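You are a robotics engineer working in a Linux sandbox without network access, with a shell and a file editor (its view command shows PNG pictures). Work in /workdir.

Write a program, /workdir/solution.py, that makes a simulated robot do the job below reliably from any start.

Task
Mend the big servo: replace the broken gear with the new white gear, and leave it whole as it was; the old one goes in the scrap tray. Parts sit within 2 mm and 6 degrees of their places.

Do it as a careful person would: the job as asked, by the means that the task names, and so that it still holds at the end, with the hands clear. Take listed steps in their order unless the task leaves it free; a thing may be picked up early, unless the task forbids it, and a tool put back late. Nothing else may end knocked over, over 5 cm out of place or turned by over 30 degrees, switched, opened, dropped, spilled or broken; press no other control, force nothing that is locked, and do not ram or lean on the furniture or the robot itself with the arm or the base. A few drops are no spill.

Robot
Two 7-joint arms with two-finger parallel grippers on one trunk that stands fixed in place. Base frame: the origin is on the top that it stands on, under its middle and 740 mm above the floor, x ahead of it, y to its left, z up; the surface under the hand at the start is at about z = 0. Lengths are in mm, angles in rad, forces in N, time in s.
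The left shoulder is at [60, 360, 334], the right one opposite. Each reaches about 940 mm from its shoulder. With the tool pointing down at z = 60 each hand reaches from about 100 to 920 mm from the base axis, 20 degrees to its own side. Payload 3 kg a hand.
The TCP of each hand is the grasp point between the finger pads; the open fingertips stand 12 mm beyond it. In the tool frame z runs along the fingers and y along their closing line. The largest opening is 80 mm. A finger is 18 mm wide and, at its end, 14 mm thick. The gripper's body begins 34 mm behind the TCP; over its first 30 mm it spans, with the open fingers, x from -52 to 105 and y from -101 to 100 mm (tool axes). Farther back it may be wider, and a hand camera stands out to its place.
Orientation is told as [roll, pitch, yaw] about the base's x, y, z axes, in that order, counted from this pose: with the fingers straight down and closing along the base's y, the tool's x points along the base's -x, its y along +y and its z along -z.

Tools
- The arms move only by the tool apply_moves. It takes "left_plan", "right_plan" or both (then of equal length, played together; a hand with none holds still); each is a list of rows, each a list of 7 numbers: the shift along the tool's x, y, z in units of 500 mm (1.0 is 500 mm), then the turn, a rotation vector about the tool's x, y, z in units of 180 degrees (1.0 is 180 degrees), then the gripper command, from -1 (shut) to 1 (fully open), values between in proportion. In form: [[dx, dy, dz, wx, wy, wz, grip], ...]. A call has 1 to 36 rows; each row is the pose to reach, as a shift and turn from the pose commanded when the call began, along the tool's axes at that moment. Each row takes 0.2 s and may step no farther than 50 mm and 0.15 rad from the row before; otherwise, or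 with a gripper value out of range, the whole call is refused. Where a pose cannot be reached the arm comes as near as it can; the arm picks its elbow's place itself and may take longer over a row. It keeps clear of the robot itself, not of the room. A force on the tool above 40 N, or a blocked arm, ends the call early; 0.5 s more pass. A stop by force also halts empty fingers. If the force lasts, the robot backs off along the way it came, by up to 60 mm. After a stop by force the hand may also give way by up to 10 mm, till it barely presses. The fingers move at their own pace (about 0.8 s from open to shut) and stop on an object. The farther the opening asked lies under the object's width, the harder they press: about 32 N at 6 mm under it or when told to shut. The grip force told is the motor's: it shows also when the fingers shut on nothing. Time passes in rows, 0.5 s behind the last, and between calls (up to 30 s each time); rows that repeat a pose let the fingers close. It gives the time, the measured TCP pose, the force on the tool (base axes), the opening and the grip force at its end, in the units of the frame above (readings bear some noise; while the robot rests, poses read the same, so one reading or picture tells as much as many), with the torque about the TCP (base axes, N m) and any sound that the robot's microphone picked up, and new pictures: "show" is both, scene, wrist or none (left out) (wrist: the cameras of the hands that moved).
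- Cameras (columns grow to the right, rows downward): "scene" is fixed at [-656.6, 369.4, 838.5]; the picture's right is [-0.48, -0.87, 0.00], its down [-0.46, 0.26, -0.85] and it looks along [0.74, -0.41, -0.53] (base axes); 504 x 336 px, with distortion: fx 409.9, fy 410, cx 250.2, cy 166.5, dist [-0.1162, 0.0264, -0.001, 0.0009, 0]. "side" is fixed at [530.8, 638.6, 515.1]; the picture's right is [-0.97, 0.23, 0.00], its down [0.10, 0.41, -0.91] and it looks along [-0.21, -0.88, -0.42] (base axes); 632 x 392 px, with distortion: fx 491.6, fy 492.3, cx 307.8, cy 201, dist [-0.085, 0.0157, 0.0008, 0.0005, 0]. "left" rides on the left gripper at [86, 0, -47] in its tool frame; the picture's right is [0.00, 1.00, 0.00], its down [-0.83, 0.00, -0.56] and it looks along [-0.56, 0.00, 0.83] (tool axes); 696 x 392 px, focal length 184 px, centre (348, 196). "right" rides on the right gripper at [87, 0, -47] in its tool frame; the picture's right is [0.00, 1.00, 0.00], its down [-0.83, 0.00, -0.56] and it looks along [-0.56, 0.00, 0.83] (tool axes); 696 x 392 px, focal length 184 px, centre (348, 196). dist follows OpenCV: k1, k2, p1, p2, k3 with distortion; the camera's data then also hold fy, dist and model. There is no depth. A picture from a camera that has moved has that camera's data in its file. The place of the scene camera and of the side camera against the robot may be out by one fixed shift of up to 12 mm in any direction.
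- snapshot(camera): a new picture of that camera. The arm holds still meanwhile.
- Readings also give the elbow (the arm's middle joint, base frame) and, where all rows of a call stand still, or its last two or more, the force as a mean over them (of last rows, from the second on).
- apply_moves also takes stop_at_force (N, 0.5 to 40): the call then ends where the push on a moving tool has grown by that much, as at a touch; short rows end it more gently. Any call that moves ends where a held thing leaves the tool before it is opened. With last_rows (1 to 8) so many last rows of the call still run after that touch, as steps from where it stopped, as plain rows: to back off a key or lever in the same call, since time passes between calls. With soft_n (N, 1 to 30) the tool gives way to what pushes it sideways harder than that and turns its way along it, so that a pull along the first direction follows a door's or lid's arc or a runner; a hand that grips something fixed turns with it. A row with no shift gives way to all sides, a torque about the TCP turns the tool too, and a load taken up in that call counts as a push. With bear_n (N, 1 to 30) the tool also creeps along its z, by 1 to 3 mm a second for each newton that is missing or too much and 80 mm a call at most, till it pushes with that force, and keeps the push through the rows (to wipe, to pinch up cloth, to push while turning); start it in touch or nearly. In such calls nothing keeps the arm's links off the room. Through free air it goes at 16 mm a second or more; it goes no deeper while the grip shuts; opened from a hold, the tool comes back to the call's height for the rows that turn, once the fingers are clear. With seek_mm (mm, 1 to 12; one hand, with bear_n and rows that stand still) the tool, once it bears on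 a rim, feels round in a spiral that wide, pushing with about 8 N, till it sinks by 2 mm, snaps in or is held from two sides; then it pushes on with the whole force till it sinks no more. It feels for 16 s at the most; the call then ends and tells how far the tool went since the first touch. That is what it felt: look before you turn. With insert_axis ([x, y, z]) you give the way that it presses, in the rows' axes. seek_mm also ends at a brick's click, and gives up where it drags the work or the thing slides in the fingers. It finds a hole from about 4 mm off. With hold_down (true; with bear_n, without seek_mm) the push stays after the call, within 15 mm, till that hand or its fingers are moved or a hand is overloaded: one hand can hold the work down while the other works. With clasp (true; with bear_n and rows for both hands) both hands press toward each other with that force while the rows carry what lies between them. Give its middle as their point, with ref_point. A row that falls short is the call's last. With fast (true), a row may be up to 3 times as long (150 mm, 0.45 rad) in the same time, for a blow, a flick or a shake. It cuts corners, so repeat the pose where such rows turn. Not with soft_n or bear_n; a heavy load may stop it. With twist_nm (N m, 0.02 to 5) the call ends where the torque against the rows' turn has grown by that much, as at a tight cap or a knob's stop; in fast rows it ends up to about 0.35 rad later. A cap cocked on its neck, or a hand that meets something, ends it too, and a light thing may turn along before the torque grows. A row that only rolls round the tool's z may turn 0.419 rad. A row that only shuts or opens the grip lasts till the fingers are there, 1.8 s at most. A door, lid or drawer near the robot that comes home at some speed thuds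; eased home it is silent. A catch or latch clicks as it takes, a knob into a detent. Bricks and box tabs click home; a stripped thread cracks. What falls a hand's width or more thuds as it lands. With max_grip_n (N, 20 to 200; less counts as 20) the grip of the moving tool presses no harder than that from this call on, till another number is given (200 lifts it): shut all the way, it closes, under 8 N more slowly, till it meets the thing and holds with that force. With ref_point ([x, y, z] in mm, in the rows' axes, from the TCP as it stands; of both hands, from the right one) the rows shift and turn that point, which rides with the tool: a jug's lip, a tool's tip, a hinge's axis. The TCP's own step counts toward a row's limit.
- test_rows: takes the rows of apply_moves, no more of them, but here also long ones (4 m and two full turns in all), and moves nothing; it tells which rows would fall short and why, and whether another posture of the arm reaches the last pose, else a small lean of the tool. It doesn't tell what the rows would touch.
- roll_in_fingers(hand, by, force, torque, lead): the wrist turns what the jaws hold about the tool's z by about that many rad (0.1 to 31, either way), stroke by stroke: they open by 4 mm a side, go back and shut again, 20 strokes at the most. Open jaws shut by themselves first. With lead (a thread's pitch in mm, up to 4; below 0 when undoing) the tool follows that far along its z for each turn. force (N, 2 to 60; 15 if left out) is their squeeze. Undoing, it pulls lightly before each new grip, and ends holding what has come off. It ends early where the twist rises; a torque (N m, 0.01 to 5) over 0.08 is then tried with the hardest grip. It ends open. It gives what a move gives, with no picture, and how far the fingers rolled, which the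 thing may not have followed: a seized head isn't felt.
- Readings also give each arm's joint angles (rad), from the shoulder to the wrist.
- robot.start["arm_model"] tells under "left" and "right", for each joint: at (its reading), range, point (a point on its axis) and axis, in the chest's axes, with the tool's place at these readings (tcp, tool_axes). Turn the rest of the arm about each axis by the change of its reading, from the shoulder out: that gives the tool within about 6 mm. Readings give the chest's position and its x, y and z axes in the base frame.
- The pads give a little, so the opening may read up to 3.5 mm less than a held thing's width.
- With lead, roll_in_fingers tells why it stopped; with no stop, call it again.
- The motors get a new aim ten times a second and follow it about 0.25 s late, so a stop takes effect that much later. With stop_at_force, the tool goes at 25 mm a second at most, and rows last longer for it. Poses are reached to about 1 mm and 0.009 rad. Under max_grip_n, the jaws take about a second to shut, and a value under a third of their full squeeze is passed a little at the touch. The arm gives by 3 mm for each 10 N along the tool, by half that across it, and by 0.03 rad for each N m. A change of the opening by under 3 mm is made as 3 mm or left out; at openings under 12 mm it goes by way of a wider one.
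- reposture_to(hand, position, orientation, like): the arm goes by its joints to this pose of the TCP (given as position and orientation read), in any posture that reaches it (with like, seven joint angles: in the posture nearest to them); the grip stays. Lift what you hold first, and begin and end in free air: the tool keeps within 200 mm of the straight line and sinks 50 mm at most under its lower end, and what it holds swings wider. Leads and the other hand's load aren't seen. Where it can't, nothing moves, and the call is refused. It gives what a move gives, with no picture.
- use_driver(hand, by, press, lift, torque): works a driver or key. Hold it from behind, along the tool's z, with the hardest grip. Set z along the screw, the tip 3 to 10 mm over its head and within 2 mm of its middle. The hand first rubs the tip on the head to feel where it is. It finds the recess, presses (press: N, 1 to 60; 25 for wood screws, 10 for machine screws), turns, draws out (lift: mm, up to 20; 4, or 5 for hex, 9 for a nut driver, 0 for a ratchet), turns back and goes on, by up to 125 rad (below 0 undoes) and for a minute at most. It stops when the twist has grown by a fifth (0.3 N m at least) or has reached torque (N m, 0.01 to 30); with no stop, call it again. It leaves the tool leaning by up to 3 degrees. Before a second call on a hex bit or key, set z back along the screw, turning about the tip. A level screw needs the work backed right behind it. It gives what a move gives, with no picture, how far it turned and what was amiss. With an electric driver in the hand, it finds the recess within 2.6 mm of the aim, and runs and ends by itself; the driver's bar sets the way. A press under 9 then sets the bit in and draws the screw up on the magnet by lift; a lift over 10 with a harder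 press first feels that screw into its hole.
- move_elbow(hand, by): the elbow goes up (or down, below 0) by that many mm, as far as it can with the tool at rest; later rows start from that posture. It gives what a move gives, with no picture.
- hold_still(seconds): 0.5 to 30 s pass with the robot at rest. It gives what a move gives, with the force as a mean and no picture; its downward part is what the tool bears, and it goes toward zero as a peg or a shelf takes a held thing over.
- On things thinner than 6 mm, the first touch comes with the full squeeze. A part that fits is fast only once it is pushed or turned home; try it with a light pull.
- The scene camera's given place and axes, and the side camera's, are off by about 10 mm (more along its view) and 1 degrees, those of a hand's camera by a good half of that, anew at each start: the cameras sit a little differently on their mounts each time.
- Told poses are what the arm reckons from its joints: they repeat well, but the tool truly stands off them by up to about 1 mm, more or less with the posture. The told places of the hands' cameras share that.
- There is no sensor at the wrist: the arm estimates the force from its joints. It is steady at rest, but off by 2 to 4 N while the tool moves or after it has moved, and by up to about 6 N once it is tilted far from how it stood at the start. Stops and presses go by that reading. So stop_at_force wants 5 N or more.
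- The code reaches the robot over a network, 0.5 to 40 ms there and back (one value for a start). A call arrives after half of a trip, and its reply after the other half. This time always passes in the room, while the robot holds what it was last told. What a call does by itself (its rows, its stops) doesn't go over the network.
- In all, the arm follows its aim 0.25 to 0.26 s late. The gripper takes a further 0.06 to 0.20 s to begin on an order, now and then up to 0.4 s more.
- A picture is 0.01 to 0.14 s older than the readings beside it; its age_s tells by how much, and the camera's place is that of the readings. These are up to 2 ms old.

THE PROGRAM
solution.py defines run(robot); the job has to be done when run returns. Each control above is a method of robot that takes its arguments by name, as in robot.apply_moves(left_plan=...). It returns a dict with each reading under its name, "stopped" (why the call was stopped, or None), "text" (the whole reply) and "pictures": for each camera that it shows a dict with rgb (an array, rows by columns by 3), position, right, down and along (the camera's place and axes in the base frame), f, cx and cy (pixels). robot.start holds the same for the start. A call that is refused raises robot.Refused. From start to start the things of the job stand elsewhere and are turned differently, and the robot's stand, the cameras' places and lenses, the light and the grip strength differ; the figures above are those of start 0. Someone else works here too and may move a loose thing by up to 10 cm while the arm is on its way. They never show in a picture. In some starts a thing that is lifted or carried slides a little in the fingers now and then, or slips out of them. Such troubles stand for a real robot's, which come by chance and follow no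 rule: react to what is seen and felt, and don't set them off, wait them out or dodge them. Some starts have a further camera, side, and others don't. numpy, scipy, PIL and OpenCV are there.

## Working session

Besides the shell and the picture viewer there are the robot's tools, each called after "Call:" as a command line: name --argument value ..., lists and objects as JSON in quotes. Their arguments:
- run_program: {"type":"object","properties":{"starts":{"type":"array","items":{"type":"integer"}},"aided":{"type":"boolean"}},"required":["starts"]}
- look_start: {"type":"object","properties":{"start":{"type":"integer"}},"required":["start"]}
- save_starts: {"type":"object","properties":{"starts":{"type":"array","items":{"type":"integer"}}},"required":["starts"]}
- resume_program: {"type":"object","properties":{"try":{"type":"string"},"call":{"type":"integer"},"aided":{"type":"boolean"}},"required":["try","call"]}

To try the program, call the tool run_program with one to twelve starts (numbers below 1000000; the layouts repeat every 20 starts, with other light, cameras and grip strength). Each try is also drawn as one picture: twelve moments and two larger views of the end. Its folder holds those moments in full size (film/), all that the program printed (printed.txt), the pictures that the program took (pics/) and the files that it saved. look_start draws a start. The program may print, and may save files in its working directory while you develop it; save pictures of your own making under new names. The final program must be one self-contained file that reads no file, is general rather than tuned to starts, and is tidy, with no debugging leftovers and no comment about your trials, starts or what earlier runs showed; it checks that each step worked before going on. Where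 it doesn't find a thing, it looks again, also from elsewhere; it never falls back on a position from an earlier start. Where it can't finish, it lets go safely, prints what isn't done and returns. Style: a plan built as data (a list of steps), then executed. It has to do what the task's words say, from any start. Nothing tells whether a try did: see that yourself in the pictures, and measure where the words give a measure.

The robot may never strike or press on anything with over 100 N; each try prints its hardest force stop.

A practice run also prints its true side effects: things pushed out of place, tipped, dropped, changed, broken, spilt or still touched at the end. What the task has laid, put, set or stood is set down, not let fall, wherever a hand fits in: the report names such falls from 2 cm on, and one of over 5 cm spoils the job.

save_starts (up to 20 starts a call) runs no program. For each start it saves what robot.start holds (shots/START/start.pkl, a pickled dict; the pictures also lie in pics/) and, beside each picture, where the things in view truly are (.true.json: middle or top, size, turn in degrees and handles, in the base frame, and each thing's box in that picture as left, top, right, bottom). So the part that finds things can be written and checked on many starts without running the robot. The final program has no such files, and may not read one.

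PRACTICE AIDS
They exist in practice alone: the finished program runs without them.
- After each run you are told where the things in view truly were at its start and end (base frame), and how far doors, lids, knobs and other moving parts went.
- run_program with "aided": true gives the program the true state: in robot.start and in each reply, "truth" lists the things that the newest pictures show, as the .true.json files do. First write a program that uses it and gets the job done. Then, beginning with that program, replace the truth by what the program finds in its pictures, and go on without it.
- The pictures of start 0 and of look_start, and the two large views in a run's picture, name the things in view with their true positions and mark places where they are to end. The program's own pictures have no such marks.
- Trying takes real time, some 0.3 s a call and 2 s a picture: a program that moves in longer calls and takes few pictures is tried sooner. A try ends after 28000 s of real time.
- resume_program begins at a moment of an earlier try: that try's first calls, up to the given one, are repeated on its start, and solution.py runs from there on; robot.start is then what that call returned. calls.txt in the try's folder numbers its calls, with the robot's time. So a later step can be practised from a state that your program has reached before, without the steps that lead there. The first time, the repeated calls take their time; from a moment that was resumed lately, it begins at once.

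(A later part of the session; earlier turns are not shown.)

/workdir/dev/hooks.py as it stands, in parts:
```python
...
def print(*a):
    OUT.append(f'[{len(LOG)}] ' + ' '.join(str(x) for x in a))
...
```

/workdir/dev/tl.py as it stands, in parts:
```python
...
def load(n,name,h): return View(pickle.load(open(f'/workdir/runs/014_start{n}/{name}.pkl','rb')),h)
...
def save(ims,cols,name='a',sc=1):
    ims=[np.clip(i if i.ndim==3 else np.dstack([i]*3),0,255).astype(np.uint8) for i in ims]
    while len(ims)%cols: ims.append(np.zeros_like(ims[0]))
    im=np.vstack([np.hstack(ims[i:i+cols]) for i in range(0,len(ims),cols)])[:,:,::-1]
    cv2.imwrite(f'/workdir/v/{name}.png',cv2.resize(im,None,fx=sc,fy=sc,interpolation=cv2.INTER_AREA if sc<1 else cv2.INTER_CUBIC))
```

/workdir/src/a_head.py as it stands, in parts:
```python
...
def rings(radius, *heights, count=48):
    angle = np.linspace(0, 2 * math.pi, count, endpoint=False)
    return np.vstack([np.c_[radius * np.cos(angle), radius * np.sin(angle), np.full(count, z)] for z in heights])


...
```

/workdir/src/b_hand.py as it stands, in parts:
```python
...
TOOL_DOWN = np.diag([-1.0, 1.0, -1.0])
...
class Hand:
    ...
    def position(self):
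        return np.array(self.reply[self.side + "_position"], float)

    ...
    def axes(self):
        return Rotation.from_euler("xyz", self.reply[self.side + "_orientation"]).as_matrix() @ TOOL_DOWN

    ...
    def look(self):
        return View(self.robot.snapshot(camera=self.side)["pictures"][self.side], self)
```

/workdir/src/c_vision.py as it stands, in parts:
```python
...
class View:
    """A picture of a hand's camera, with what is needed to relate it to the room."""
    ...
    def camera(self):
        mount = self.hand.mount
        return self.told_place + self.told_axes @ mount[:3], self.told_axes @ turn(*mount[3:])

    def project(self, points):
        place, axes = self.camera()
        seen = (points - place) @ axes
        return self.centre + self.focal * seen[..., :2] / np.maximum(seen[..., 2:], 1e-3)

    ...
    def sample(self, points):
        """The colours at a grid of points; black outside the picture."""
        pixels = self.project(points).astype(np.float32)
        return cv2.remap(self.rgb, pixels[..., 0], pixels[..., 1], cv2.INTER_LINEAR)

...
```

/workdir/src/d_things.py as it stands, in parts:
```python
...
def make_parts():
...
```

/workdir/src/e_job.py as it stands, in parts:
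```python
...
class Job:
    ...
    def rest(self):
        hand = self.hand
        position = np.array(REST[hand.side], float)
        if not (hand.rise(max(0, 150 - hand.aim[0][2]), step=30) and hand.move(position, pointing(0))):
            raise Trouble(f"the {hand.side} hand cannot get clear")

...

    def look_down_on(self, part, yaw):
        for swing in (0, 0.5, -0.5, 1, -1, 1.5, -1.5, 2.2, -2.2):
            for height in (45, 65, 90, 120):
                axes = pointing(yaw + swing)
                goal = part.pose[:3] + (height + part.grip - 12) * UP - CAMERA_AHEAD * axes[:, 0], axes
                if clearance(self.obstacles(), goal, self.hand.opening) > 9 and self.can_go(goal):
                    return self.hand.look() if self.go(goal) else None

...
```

```bash
cd /workdir && for n in 1 2 3 4 5 6; do echo "== $n"; grep -v -E "take_off [a-z ]*$|put_on [a-z ]*$|closed|heard: (pop|snap)|press .* False|survey|scrap broken" runs/017_start$n/out.txt | cut -c1-200; done; grep press runs/017_start1/out.txt
```

```text
== 1
[13] servo yaw 94.65612095435043
[38] mount right 12 0.3940424249917122 [-2.995e+00  1.246e+00  1.462e+00 -3.000e-03  5.000e-03  2.000e-03] [253.11603517  33.51546841]
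[163]    SLID broken gear [0.2 0.3 8.4 0.3] -> [ 0.  -1.6  7.5  0. ] tcp [256.4, -75.9, 16.5] w 32.2 scrap/set_down/let_go/set_jaws
[327] press cover True [-0.   0.3  0. ] [-2.4 -5.6 24.9]
[369] press disc True [-0.  -0.1 -0.3] [-2.6 -6.8 18.9]
[374] rest
== 2
[13] servo yaw 89.53361860758058
[29] mount right 9 0.3368247921602524 [ 2.424 -0.244 -4.491 -0.007 -0.007  0.   ] [202.8607325  -16.64459552]
[171]    SLID white gear [ 0.1 -0.   7.8  8.3] -> [0.1 0.3 7.5 4.7] tcp [359.3, -279.9, 15.5] w 24.5 put_on/set_down/lower/rise/move
[172]    SLID white gear [0.1 0.3 7.5 4.7] -> [-1.3  0.3  7.6  1.7] tcp [360.3, -280.3, 13.6] w 24.4 put_on/set_down/lower/rise/move
[173]    SLID white gear [-1.3  0.3  7.6  1.7] -> [-1.3  0.4  8.7  0. ] tcp [360.4, -280.3, 13.7] w 32.5 put_on/set_down/let_go/set_jaws
[331] press cover True [0.2 0.3 0.4] [-3.6 -5.5 24.5]
[368] press disc True [ 0.2  1.1 -0.5] [-3.7 -2.7 17.2]
[373] rest
== 3
[13] servo yaw 95.93261752229502
[38] mount right 12 0.2636564302359204 [ 4.647e+00  6.820e-01  5.209e+00 -2.000e-03 -1.000e-03 -1.000e-03] [252.95547499  33.19348734]
[141]    >> the right forearm leant on something, up to 48 N
[141]    >> hardest press of base, trunk or arm so far: 34 N
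[141]    >> stopped in row 13 (right hand): the arm was blocked (forearm on something outside); the commanded pose is now the measured one
[141]    STOP stopped in row 13 (right hand): the arm was blocked (forearm on something outside); the commanded pose is now the measured one [430.9, -109.9, 250.4] scrap/use/rest/move
[141] not done: the right hand cannot get clear
== 4
[13] servo yaw 96.12951794813894
[38] mount right 12 0.3939981579016125 [ 1.690e-01 -2.615e+00  4.429e+00 -1.000e-03  5.000e-03 -3.000e-03] [252.93017065  32.79843365]
[60]    SLID servo disc [-0.1  0.4  7.5  0. ] -> [ 0.3 -0.6  9.2  0. ] tcp [200.4, -79.7, 14.2] w 41.2 take_off/set_down/let_go/set_jaws
[274]    MOVED gear cover [120.0, 160.0, 15.0] -> [42.0, 210.0, 15.0] yaw -33.0 -33.0 tilt 0 tcp [119.9, 159.8, 29.4] put_on/pick_up/close_on/move
[285] not done: no hand fits round the cover
== 5
[13] servo yaw 94.27269902009208
[38] mount right 12 0.4042070906147366 [-1.650e+00  3.392e+00 -9.814e+00  3.000e-03  1.100e-02 -4.000e-03] [254.10541267 -17.45286091]
[109]    SLID output gear [-0.6  0.8  0.7  0. ] -> [-1.9 -0.7  0.5  0. ] tcp [340.9, 40.4, 14.5] w 24.4 take_off/set_down/lower/rise/move
[130]    SLID brass gear [-0.1  1.3  7.7  0. ] -> [1.3 0.7 7.7 0.3] tcp [401.3, 60.3, 95.7] w 24.4 take_off/set_down/go/move
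[136]    >> stopped in row 1 (right hand): the force on the tool passed its limit at 40 N (the readings are from after the stop); the commanded pose is now the me
[136]    STOP stopped in row 1 (right hand): the force on the tool passed its limit at 40 N (the readings are from after the stop); the commanded pose is now the measured one [400.7, 60.7, 13.0] take_
[323] caught cover 0 0 [ 0.19458733 -0.04393513  3.90032108] [ 0.9 -3.8  9.4]
[339]    MOVED output gear [253.0, -17.0, 74.0] -> [253.0, -18.0, 75.0] yaw -82.0 -82.0 tilt 8 tcp [254.2, 1.3, 89.4] put_on/lower/rise/move
[339]    MOVED ball bearing [253.0, -17.0, 70.0] -> [253.0, -18.0, 71.0] yaw -82.0 -82.0 tilt 8 tcp [254.2, 1.3, 89.4] put_on/lower/rise/move
[340] caught cover 0 1.2 [ 0.19458733  1.95606487 17.40032108] [-2.3 -1.8 11.8]
[341]    MOVED output gear [253.0, -19.0, 75.0] -> [253.0, -17.0, 74.0] yaw -82.0 -82.0 tilt 0 tcp [254.3, 1.6, 114.2] put_on/rise/move
[341]    MOVED ball bearing [253.0, -18.0, 71.0] -> [253.0, -17.0, 70.0] yaw -82.0 -82.0 tilt 0 tcp [254.3, 1.6, 114.2] put_on/rise/move
[362] caught cover 0 -1.2 [-0.60541267 -1.74393513  4.30032108] [-0.2 -3.3  8.3]
[378]    MOVED output gear [253.0, -17.0, 74.0] -> [252.0, -17.0, 75.0] yaw -82.0 -83.0 tilt 9 tcp [254.9, 0.3, 89.4] put_on/lower/rise/move
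[378]    MOVED ball bearing [253.0, -17.0, 70.0] -> [252.0, -17.0, 71.0] yaw -82.0 -83.0 tilt 9 tcp [254.9, 0.3, 89.4] put_on/lower/rise/move
[379] caught cover 1.2 0 [ 0.79458733  1.05606487 17.30032108] [ 0.9 -4.3 14.5]
[380]    MOVED output gear [251.0, -17.0, 75.0] -> [253.0, -17.0, 74.0] yaw -83.0 -82.0 tilt 0 tcp [254.7, 0.4, 114.8] put_on/rise/move
[380]    MOVED ball bearing [252.0, -17.0, 71.0] -> [253.0, -17.0, 70.0] yaw -83.0 -82.0 tilt 0 tcp [254.7, 0.4, 114.8] put_on/rise/move
[406] press cover True [-1.  -0.3  0.4] [-1.7 -8.2 19.4]
[441]    SLID servo disc [-0.5 -0.1  8.8  0. ] -> [-0.7  1.3  8.4  0.3] tcp [254.3, -16.7, 93.4] w 33.0 put_on/rise/move
[442] press disc True [ 0.1  0.4 -0.3] [-2.5 -1.6 14. ]
[447] rest
== 6
[13] servo yaw 95.5269172782214
[38] mount right 12 0.3433773017217773 [ 1.843e+00  3.572e+00 -7.263e+00 -7.000e-03  1.000e-03  4.000e-03] [253.65524292  33.09145167]
[183]    >> heard: thud
[183]    >> stopped in row 5 (right hand): the held thing left the tool; the commanded pose is now the measured one
[183]    STOP stopped in row 5 (right hand): the held thing left the tool; the commanded pose is now the measured one [260.0, 124.3, 95.9] put_on/go/move
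[183]    SLID white gear [-0.4 -0.1  7.2  0. ] -> [-11.8 -18.9  90.9   0. ] tcp [260.0, 124.3, 95.9] w 0.0 put_on/go/move
[277]    SLID output gear [-0.7 -0.3  0.6  0. ] -> [-0.4 -0.2  2.1  0. ] tcp [253.8, 32.6, 97.1] w 24.4 put_on/go/move
[342] press cover True [-0.5 -0.7 -0.1] [ -5.8 -11.   20.9]
[386] press disc True [-0.4  0.8 -1.1] [-2.9 -7.7 21.2]
[391] rest
[320] press cover False [-0.  -0.   1.2] [ 1.2 -0.4  1.5]
[321] press cover False [-0.  -0.   1.2] [ 0.9 -1.   4. ]
[322] press cover False [0.2 0.4 1. ] [ 0.5 -2.6 10.7]
[323] press cover False [0.3 0.7 0.9] [-0.8 -3.8 12.8]
[324] press cover False [0.2 0.7 0.9] [ 0.2 -2.5 15.3]
[325] press cover False [0.2 0.7 0.8] [-0.1 -3.5 18.3]
[326] press cover False [0.2 0.7 0.7] [-0.6 -4.3 21.3]
[327] press cover True [-0.   0.3  0. ] [-2.4 -5.6 24.9]
[364] press disc False [0.2 0.  1. ] [-2.1 -0.9  0.9]
[365] press disc False [ 0.1 -0.1  0.7] [-2.6 -1.9  6. ]
[366] press disc False [ 0.1 -0.1  0.6] [-3.  -2.9  9.8]
[367] press disc False [0.1 0.  0.5] [-3.5 -4.1 13.4]
[368] press disc False [0.2 0.  0.5] [-3.9 -5.  16.6]
[369] press disc True [-0.  -0.1 -0.3] [-2.6 -6.8 18.9]
```

```bash
cd /workdir
cat > dev/lg.py <<'E'
import pickle,time,glob,sys
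for f in sorted(glob.glob('/workdir/src/[a-d]_*.py')): exec(open(f).read())
NAMES = {'disc': 'servo disc', 'cover': 'gear cover'}
class H: pass
def pics(run):
    L=pickle.load(open(f'/workdir/runs/{run}/log.pkl','rb'))
    for i,e in enumerate(L):
        for k,p in e['pictures'].items():
            h=H(); h.mount=e['mount'] if i>40 else L[45]['mount']
            v=View({**p,'rgb':cv2.imdecode(p['rgb'],-1)},h)
            v.e=e; v.i=i+1; v.run=run; v.stack='/'.join(e['stack']); s=e['side']
            v.tcp=np.array(e[s+'_position']); v.R=Rotation.from_euler('xyz', e[s+'_orientation']).as_matrix() @ TOOL_DOWN
            v.truth={t['name']:t for t in e.get('truth') or [] if 'centre' in t}
            yield v
def top(v,xy,z,half=24,res=0.3):
    g=np.arange(-half,half,res); G=np.stack(np.meshgrid(g+xy[0],g+xy[1],[z],indexing='ij'),-1)[:,:,0]
    px=v.project(G).astype(np.float32)
    return cv2.remap(v.rgb,px[...,0],px[...,1],cv2.INTER_CUBIC)
def gam(im,g=0.7): return 255*(np.clip(im,0,255)/255)**g
def lab(im,t):
    im=np.ascontiguousarray(np.clip(im if im.ndim==3 else np.dstack([im]*3),0,255).astype(np.uint8)); cv2.putText(im,t,(2,11),0,0.4,(255,255,0),1); return im
def save(ims,cols,name='a',sc=1):
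    ims=[np.clip(i if i.ndim==3 else np.dstack([i]*3),0,255).astype(np.uint8) for i in ims]
    while len(ims)%cols: ims.append(np.zeros_like(ims[0]))
    im=np.vstack([np.hstack(ims[i:i+cols]) for i in range(0,len(ims),cols)])[:,:,::-1]
    cv2.imwrite(f'/workdir/v/{name}.png',cv2.resize(im,None,fx=sc,fy=sc,interpolation=cv2.INTER_AREA if sc<1 else cv2.INTER_CUBIC))
def target(v):
    P=v.e['poses']; c=v.camera()[0][:2] if 'look_down' in v.stack else v.tcp[:2]
    return min((k for k in P if P[k] is not None and P[k][2]<30),key=lambda k:np.linalg.norm(P[k][:2]-c))
RUNS=['016_start0']+[f'017_start{n}' for n in (1,2,4,5,6)]
E
cat > dev/t5.py <<'E'
exec(open('/workdir/dev/lg.py').read())
rows=[]
for r in RUNS:
    d={}
    for v in pics(r):
        if 'look_down' in v.stack or 'still_there' in v.stack:
            k=target(v); p=v.e['poses'][k]
            if 'gear' in k or k=='disc': d[k,'look_down' in v.stack]=lab(gam(top(v,p,p[2]+(10 if k=='disc' else 4.5))),f'{r[-1]} {v.i}')
    rows+=[d.get((k,t),np.zeros((160,160,3))) for k in ('output gear','brass gear','white gear','disc') for t in (True,False)]
save(rows,8)
E
python3 dev/t5.py
```

```text
(no output)
```

View /workdir/v/a.png

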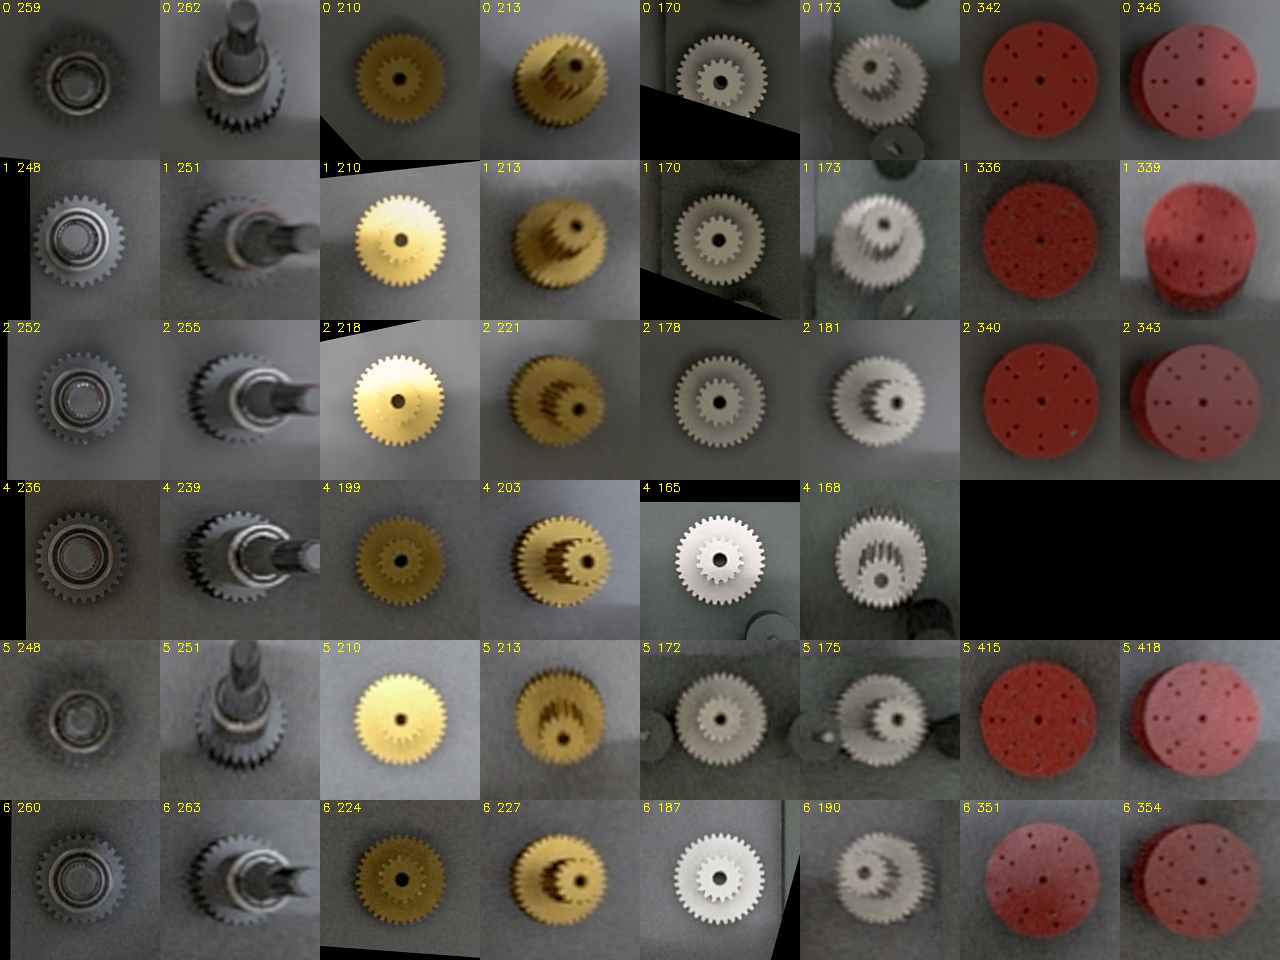

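```bash
cd /workdir && cat > dev/t5.py <<'E'
exec(open('/workdir/dev/lg.py').read())
rows=[]
for r in RUNS[:3]+RUNS[4:]:
    d={}
    for v in pics(r):
        k=v.e['load']
        if k and v.stack.startswith('put_on'):
            key='ref' if 'pick_up' in v.stack else 'now' if v.tcp[2]>v.e['poses'][k][2]+75 and (k,'now') not in d else None
            if key:
                c=v.project(v.tcp+v.R[:,2]*4)
                d[k,key]=lab(gam(cv2.resize(cv2.getRectSubPix(v.rgb,(86,100),tuple(c)),None,fx=2,fy=2,interpolation=cv2.INTER_CUBIC),0.6),f'{r[-1]} {v.i}')
    rows+=[d.get((k,t),np.zeros((200,172,3))) for k in ('output gear','brass gear','white gear','disc') for t in ('ref','now')]
save(rows,8)
E
python3 dev/t5.py
```

```text
(no output)
```

View /workdir/v/a.png

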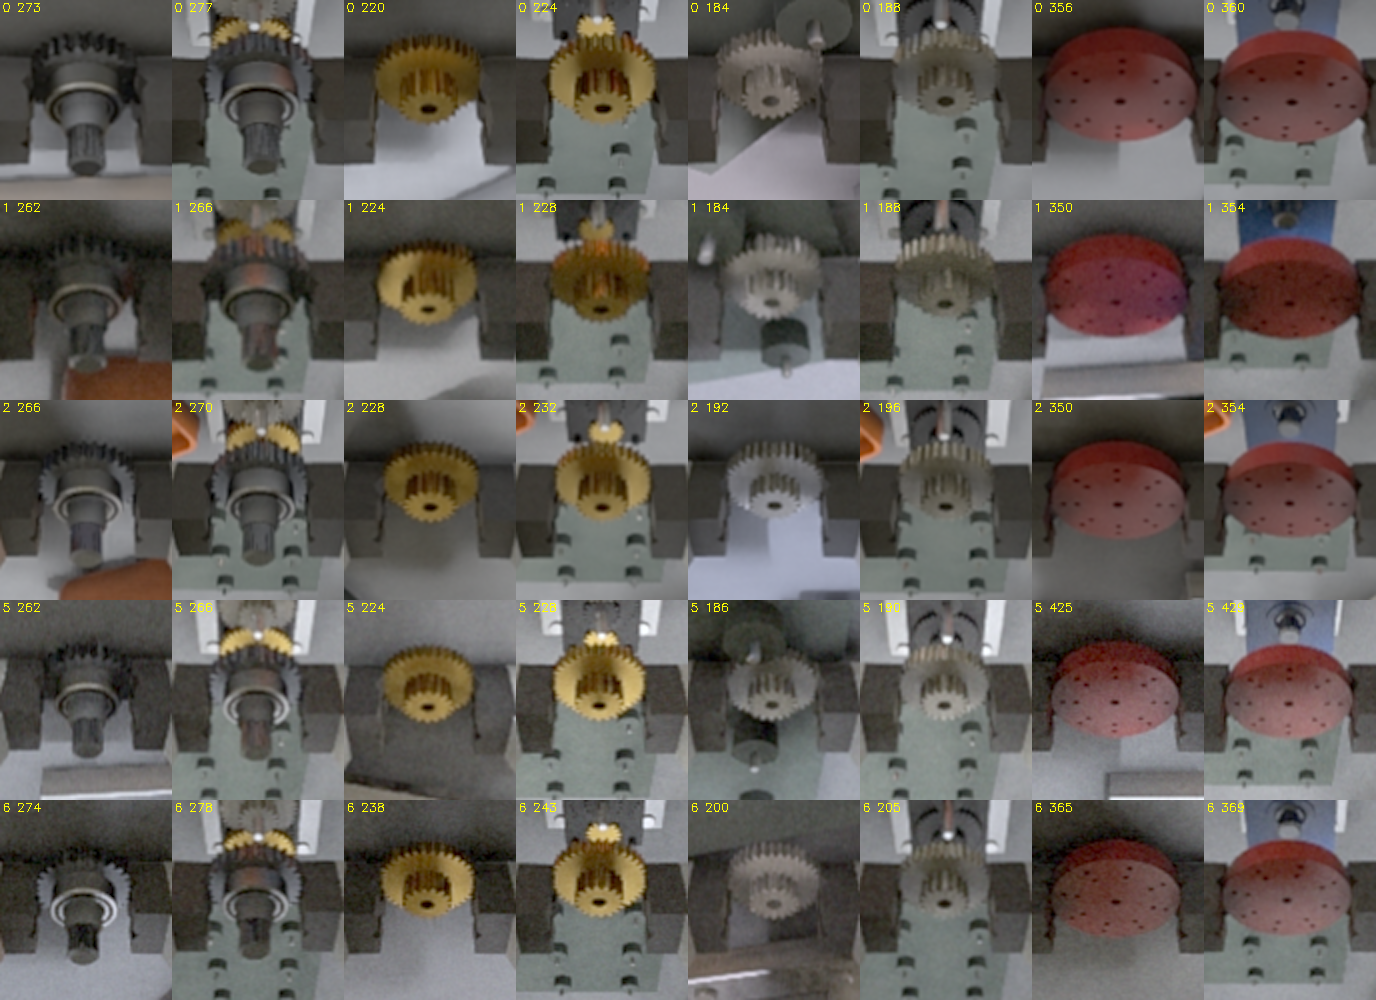

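```bash
cd /workdir && cat >> src/c_vision.py <<'E'
def detail(rgb):
    """The fine pattern of a picture, freed of how it is lit."""
    light = np.log(rgb.mean(-1) + 12)
    pattern = cv2.GaussianBlur(light, (0, 0), 0.7) - cv2.GaussianBlur(light, (0, 0), 2.0)
    return pattern / np.sqrt(cv2.GaussianBlur(pattern ** 2, (0, 0), 3.0) + 0.02 ** 2)


def picture_shift(before, after, points, reach=14):
    """By how many pixels what lay at these points in one view has moved in the other, and how alike it looks."""
    pixels = before.project(points)
    mask = np.zeros(before.rgb.shape[:2], np.uint8)
    cv2.fillConvexPoly(mask, cv2.convexHull(pixels.round().astype(np.int32)), 1)
    x, y, width, height = cv2.boundingRect(mask)
    window = np.s_[y:y + height, x:x + width]
    scene = np.pad(detail(after.rgb), reach)[y:y + height + 2 * reach, x:x + width + 2 * reach]
    score = cv2.matchTemplate(scene, detail(before.rgb)[window], cv2.TM_CCOEFF_NORMED, mask=mask[window])
    score = cv2.resize(np.nan_to_num(score), None, fx=5, fy=5, interpolation=cv2.INTER_CUBIC)
    _, likeness, _, peak = cv2.minMaxLoc(score)
    return (np.array(peak) - 2) / 5 - reach, likeness


E
cat > dev/t6.py <<'E'
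exec(open('/workdir/dev/lg.py').read())
P=make_parts()
for r in sys.argv[1:] or RUNS:
    ref=None; out=[]
    for v in pics(r):
        k=v.e['load']
        if not k: ref=None; continue
        if ref is None: ref=v; out.append('| '+k[:3]); continue
        o,A=ref.e['hold']; pts=(P[k].shape*[.9,.9,1]@A.T+o)@ref.R.T+ref.tcp
        s,l=picture_shift(ref,v,pts)
        out.append('%.1f,%.1f(%.0f)'%(s[0],s[1],l*100))
    print(r,' '.join(out))
E
python3 dev/t6.py
```

```text
016_start0 | dis 0.0,0.0(85) 0.0,0.0(66) | cov 0.2,0.0(46) -0.2,-0.2(18) | out 0.0,0.0(83) 0.0,0.2(60) | bra 0.0,-0.2(73) 0.0,0.0(50) | bro 0.0,0.0(68) 0.0,0.0(31) | whi 0.0,-0.2(31) 0.0,-6.6(26) | bra -0.2,0.0(62) 0.0,0.2(62) | out | out 0.0,-0.2(56) -0.2,-0.2(55) | cov 0.6,1.4(11) -0.2,0.2(17) | dis -6.8,-8.4(12) 2.2,0.8(16)
017_start1 | dis 0.0,0.0(59) 0.0,0.2(43) | cov 0.4,-0.2(27) 12.2,0.4(9) | out 0.0,0.0(76) -0.2,0.4(58) | bra 0.2,-0.6(45) 0.2,-0.4(35) | bro 0.0,0.2(71) -0.2,0.4(60) | whi -0.4,-7.2(28) -0.4,-6.8(31) | bra 0.2,-0.6(37) 0.2,0.8(33) | out 0.0,-0.2(60) 0.2,-0.2(52) | cov -0.4,2.6(10) -0.2,3.4(9) | dis -0.2,-0.2(24) 0.2,-0.2(35)
017_start2 | dis 0.0,0.0(80) 0.0,0.2(75) | cov 0.2,-0.2(37) 0.2,-0.2(25) | out 0.0,0.0(82) 0.0,0.2(75) | bra 0.2,-0.2(67) 0.2,-0.2(56) | bro 0.0,0.2(61) -0.4,0.4(42) | whi -0.2,0.6(71) | whi 0.0,-0.2(67) 0.2,-6.2(43) | bra 0.0,0.0(77) 0.0,0.2(68) | out 0.0,-0.2(71) -0.2,0.4(62) | cov -5.4,-5.6(14) -4.4,-4.4(19) | dis 0.0,0.0(48) 0.0,0.4(72)
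017_start4 | dis 0.0,-0.2(64) 0.0,0.0(64) | cov 0.2,-0.4(23) -0.6,-0.4(12) | out 0.0,0.0(84) 0.2,0.2(66) | bra 0.0,-0.2(73) 0.0,-0.2(68) | bro 0.0,0.0(73) 0.0,0.2(54) | whi -0.4,-0.2(42) -0.2,-0.2(34) | bra 0.0,0.0(81) 0.0,0.2(72) | out 0.0,-0.4(52) 0.0,-0.2(55)
017_start5 | dis 0.0,0.0(68) 0.2,0.0(71) | cov -0.4,-0.4(25) 0.6,-0.2(18) | out 0.0,-0.2(77) 0.2,0.0(43) | bra 0.0,-0.2(70) 0.2,-0.2(60) | bro -0.2,-0.2(46) -0.2,0.0(35) | whi 0.0,0.0(62) 0.0,0.4(44) | bra 0.0,0.0(77) 0.2,0.2(64) | out -0.2,-0.2(48) 0.0,0.0(51) | cov -12.6,-3.8(9) 0.0,0.4(14) | dis -0.2,-0.2(50) -0.4,0.2(62)
017_start6 | dis 0.0,0.2(64) 0.0,0.0(56) | cov 0.4,-0.4(22) 0.6,0.0(11) | out 0.0,0.0(80) 0.0,0.0(74) | bra 0.0,-0.2(72) 0.2,-0.2(70) | bro 0.0,-0.2(70) 0.0,0.0(49) | whi | whi 0.4,-0.4(31) 0.2,-6.0(29) | bra 0.4,-1.0(71) 0.8,-0.6(63) | out 0.0,-1.2(65) 0.0,-1.2(55) | cov -8.6,-2.6(8) 6.6,-4.2(8) | dis -0.2,-0.2(46) -0.2,1.0(50)
```

```bash
cd /workdir && python3 - <<'E'
s=open('src/c_vision.py').read()
open('src/c_vision.py','w').write(s[:s.index('def detail')])
E
cat > dev/t5.py <<'E'
exec(open('/workdir/dev/lg.py').read())
from scipy.optimize import minimize
def prof(v,xy,z,rs):
    G=np.array([rings(r,z,count=96) for r in rs])+[xy[0],xy[1],0]
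    return np.log(v.sample(G).mean(-1)+10)
np.set_printoptions(linewidth=250,suppress=True)
ims=[]
for k,z,rs in (('output gear',11,np.arange(3,10.6,.4)),('brass gear',10,np.arange(.2,7.5,.4)),('brass gear',4,np.arange(9.6,15,.4)),('white gear',4,np.arange(9.6,15,.4)),('output gear',5,np.arange(9.6,15,.4))):
  print(k,z,'\n',(rs*10).round().astype(int))
  for r in RUNS:
    vs=[v for v in pics(r) if 'look_down' in v.stack and target(v)==k]; v=vs[-1]; p=v.e['poses'][k]
    f=lambda xy:-np.sum(np.diff(prof(v,xy,p[2]+z,rs).mean(1))**2)
    g=min(([p[0]+i,p[1]+j] for i in np.arange(-1.5,1.6,.5) for j in np.arange(-1.5,1.6,.5)),key=f)
    xy=minimize(f,g,method='Nelder-Mead',options=dict(initial_simplex=g+np.array([[0,0],[.3,0],[0,.3]]),xatol=.02)).x
    P=prof(v,xy,p[2]+z,rs); q=P.mean(1)
    F=np.abs(np.fft.rfft(prof(v,xy,p[2]+z,[12.2])[0]))
    print(' ',((q-q[-1])*100).round().astype(int),(xy-p[:2]).round(1),'N',F[10:].argmax()+10)
    if z==11: ims.append(gam(top(v,xy,11,15,0.13)*1.5))
save(ims,6)
E
python3 dev/t5.py
```

```text
output gear 11 
 [ 30  34  38  42  46  50  54  58  62  66  70  74  78  82  86  90  94  98 102]
  [ 32  30  28  27  21   6  -3  10  17 -10 -49 -42  12  51  66  53  24   3   0] [ 0.4 -0.4] N 27
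  [  2  -4  -2 -14 -45 -60 -70 -14  27  -8 -73 -75  -7  34  30   3  -6  -2   0] [-0.1 -0.5] N 29
  [ 18  20  23  18   7  -9 -47 -28  17 -23 -78 -76 -16  28  33  19  -3  -3   0] [-0.4  0.4] N 28
  [ 28  25  28  23   4   2 -24 -16  39 -51 -78 -78  -2  47  55  25  -9  -3   0] [-1.1  0.1] N 28
  [ 41  46  42  29  16   3  -4   2   7 -10 -32 -24  11  38  49  41  21   5   0] [0.3 0.4] N 28
  [  5  12  17   2 -18 -16 -49 -23  22 -23 -82 -74  -5  38  42  24  -2  -2   0] [-0.1  0.2] N 28
brass gear 10 
 [ 2  6 10 14 18 22 26 30 34 38 42 46 50 54 58 62 66 70 74]
  [-119 -117 -108  -82  -33    8   27   30   28   27   27   27   26   21   14    8    3    0    0] [-0.5  0.2] N 35
  [-142 -142 -149 -142  -71  -17    4    7    6    5    5    5    5    3    0   -1   -1   -1    0] [0.1 0.1] N 36
  [-170 -167 -170 -183 -118  -28   -1   -2   -3   -2   -2   -1   -1   -1   -2   -2   -2   -1    0] [ 0.1 -0.5] N 36
  [-141 -140 -133 -105  -42    8   27   24   21   20   21   22   22   20   13    7    2   -1    0] [0.2 0.3] N 36
  [-206 -201 -166  -95  -44  -10    4    7    7    6    6    6    5    4    2    2    1    0    0] [-0.2  0.1] N 36
  [-129 -130 -131 -128  -74    4   28   26   25   24   25   26   25   22   13   13   11    1    0] [-0.2  0.4] N 36
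brass gear 4 
 [ 96 100 104 108 112 116 120 124 128 132 136 140 144 148]
  [11 12 14 16 17 19 20 17 12  6 -1 -5 -4  0] [-0.7  0.1] N 36
  [85 85 85 85 85 85 83 75 60 46 27  6 -2  0] [0.1 0. ] N 36
  [66 66 66 66 66 66 66 58 42 30 18  0 -3  0] [ 0.1 -0.5] N 36
  [ 3  5  7  9 11 13 13  9  6  3 -3 -6 -4  0] [0.2 0.2] N 36
  [53 54 54 55 56 57 56 51 42 31 17  4 -1  0] [-0.3  0. ] N 36
  [  9  13  15  17  19  21  22  14   4   0  -6 -10  -5   0] [-0.2  0.3] N 36
white gear 4 
 [ 96 100 104 108 112 116 120 124 128 132 136 140 144 148]
  [110 109 108 106 104 104 101  91  68  53  30  -2  -5   0] [-0.1  0.5] N 10
  [119 123 126 129 131 133 133 122 101  80  50   6  -7   0] [-0.2 -0.2] N 36
  [74 77 80 82 83 86 86 78 63 49 29  3 -5  0] [ 0.4 -0.2] N 36
  [105 106 107 108 108 109 109  85  60  47  14  -5  -2   0] [-0.2 -0.1] N 36
  [118 119 120 122 123 124 122 116 105  89  63  32   6   0] [-0.3  0.2] N 36
  [85 87 88 88 89 90 90 78 58 42 24 -1 -3  0] [-0.5 -0.3] N 36
output gear 5 
 [ 96 100 104 108 112 116 120 124 128 132 136 140 144 148]
  [ 28   3 -11 -10  -8  -7  -7  -7  -7  -8  -8  -7  -4   0] [ 0.5 -0.5] N 27
  [43 62 71 67 55 47 43 39 35 32 21 13  6  0] [ 1.3 -1.7] N 25
  [32 10  6  9 11 13 10  5  0 -1 -2 -3 -3  0] [-0.3  0.6] N 27
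  [ 60   9  11  15  18  20  12   2  -4  -6 -12 -10  -5   0] [-1.2  0.1] N 27
  [ 18   0 -10 -11  -9  -9 -10 -10  -8  -6  -4  -3  -2   0] [0.  0.3] N 28
  [45 19 16 19 21 23 20  9  3  0 -4 -8 -5  0] [-0.   0.3] N 28
```

View /workdir/v/a.png

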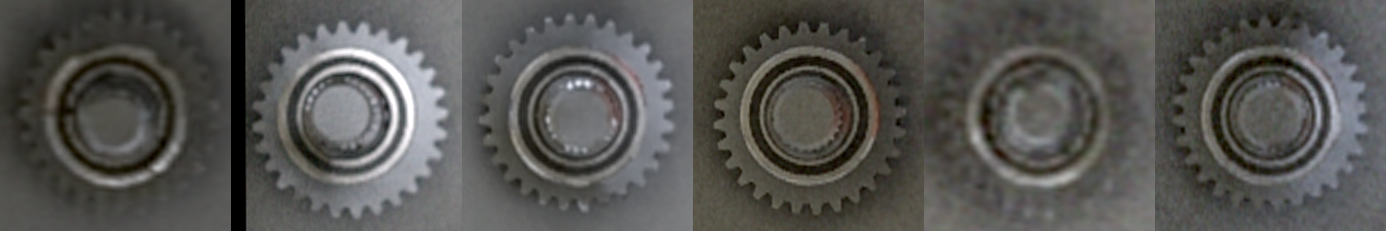

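```bash
cd /workdir; ls -la . src dev runs | head -120; wc -l src/*
```

```text
.:
total 88
drwxr-xr-x 10 agent agent  4096 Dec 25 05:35 .
drwxr-xr-x 22 root  root   4096 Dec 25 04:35 ..
drwxr-xr-x  2 agent agent  4096 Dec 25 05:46 __pycache__
drwxr-xr-x  2 agent agent  4096 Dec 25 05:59 dev
drwxr-xr-x  2 agent agent  4096 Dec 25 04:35 pics
drwxr-xr-x 36 agent agent  4096 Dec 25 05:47 runs
drwxr-xr-x 22 agent agent  4096 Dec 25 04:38 shots
-rw-r--r--  1 agent agent 42435 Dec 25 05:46 solution.py
drwxr-xr-x  2 agent agent  4096 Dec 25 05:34 src
drwxr-xr-x  3 agent agent  4096 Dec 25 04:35 start0
drwxr-xr-x  2 agent agent  4096 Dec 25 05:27 v

dev:
total 108
drwxr-xr-x  2 agent agent 4096 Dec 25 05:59 .
drwxr-xr-x 10 agent agent 4096 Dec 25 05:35 ..
-rwxr-xr-x  1 agent agent  119 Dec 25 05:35 build.sh
-rw-r--r--  1 agent agent 1022 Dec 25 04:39 e1.py
-rw-r--r--  1 agent agent 1052 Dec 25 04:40 e2.py
-rw-r--r--  1 agent agent 1127 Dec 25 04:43 e3.py
-rw-r--r--  1 agent agent 1222 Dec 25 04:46 e4.py
-rw-r--r--  1 agent agent  946 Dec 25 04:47 e5.py
-rw-r--r--  1 agent agent 1543 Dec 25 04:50 e6.py
-rw-r--r--  1 agent agent 1235 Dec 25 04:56 e7.py
-rw-r--r--  1 agent agent  929 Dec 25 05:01 e8.py
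-rw-r--r--  1 agent agent 1827 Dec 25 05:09 e9.py
-rw-r--r--  1 agent agent 3925 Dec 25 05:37 hooks.py
-rw-r--r--  1 agent agent 1882 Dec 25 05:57 lg.py
-rw-r--r--  1 agent agent 3619 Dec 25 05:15 lib.py
-rw-r--r--  1 agent agent  547 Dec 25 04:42 mont.py
-rw-r--r--  1 agent agent  775 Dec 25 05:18 pm.py
-rw-r--r--  1 agent agent 1243 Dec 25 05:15 s1.py
-rw-r--r--  1 agent agent  609 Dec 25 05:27 t1.py
-rw-r--r--  1 agent agent 2867 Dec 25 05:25 t2.py
-rw-r--r--  1 agent agent 1732 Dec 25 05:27 t3.py
-rw-r--r--  1 agent agent 2102 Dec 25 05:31 t4.py
-rw-r--r--  1 agent agent 1176 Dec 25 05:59 t5.py
-rw-r--r--  1 agent agent  448 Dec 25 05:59 t6.py
-rw-r--r--  1 agent agent  931 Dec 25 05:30 tl.py
-rw-r--r--  1 agent agent  482 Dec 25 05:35 truthloc.py
-rw-r--r--  1 agent agent 2093 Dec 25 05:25 v1.py

runs:
total 144
drwxr-xr-x 36 agent agent 4096 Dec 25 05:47 .
drwxr-xr-x 10 agent agent 4096 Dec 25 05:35 ..
drwxr-xr-x  4 agent agent 4096 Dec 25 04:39 002_start7
drwxr-xr-x  4 agent agent 4096 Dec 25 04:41 003_start1
drwxr-xr-x  4 agent agent 4096 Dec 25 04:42 004_start1
drwxr-xr-x  4 agent agent 4096 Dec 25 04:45 005_start1
drwxr-xr-x  4 agent agent 4096 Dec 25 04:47 006_start1
drwxr-xr-x  4 agent agent 4096 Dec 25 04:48 007_start1
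drwxr-xr-x  4 agent agent 4096 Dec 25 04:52 008_start1
drwxr-xr-x  4 agent agent 4096 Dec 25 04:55 009_start1
drwxr-xr-x  4 agent agent 4096 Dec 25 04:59 010_start1
drwxr-xr-x  4 agent agent 4096 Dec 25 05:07 011_start1
drwxr-xr-x  4 agent agent 4096 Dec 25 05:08 012_start1
drwxr-xr-x  4 agent agent 4096 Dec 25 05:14 013_start1
drwxr-xr-x  4 agent agent 4096 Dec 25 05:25 014_start0
drwxr-xr-x  4 agent agent 4096 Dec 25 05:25 014_start10
drwxr-xr-x  4 agent agent 4096 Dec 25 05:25 014_start11
drwxr-xr-x  4 agent agent 4096 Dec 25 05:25 014_start12
drwxr-xr-x  4 agent agent 4096 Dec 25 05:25 014_start2
drwxr-xr-x  4 agent agent 4096 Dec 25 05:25 014_start3
drwxr-xr-x  4 agent agent 4096 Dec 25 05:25 014_start4
drwxr-xr-x  4 agent agent 4096 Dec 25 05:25 014_start5
drwxr-xr-x  4 agent agent 4096 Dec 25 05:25 014_start6
drwxr-xr-x  4 agent agent 4096 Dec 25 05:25 014_start7
drwxr-xr-x  4 agent agent 4096 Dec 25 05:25 014_start8
drwxr-xr-x  4 agent agent 4096 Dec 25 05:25 014_start9
drwxr-xr-x  4 agent agent 4096 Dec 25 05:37 015_start0
drwxr-xr-x  4 agent agent 4096 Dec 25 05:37 015_start1
drwxr-xr-x  4 agent agent 4096 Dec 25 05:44 016_start0
drwxr-xr-x  4 agent agent 4096 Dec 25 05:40 016_start1
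drwxr-xr-x  4 agent agent 4096 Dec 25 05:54 017_start1
drwxr-xr-x  4 agent agent 4096 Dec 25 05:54 017_start2
drwxr-xr-x  4 agent agent 4096 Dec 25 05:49 017_start3
drwxr-xr-x  4 agent agent 4096 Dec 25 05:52 017_start4
drwxr-xr-x  4 agent agent 4096 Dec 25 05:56 017_start5
drwxr-xr-x  4 agent agent 4096 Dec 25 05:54 017_start6

src:
total 56
drwxr-xr-x  2 agent agent  4096 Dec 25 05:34 .
drwxr-xr-x 10 agent agent  4096 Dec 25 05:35 ..
-rw-r--r--  1 agent agent  1966 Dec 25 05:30 a_head.py
-rw-r--r--  1 agent agent  5743 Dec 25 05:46 b_hand.py
-rw-r--r--  1 agent agent  8545 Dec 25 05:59 c_vision.py
-rw-r--r--  1 agent agent  3407 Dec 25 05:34 d_things.py
-rw-r--r--  1 agent agent 18367 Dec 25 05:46 e_job.py
   66 src/a_head.py
  130 src/b_hand.py
  183 src/c_vision.py
   67 src/d_things.py
  411 src/e_job.py
  857 total
```

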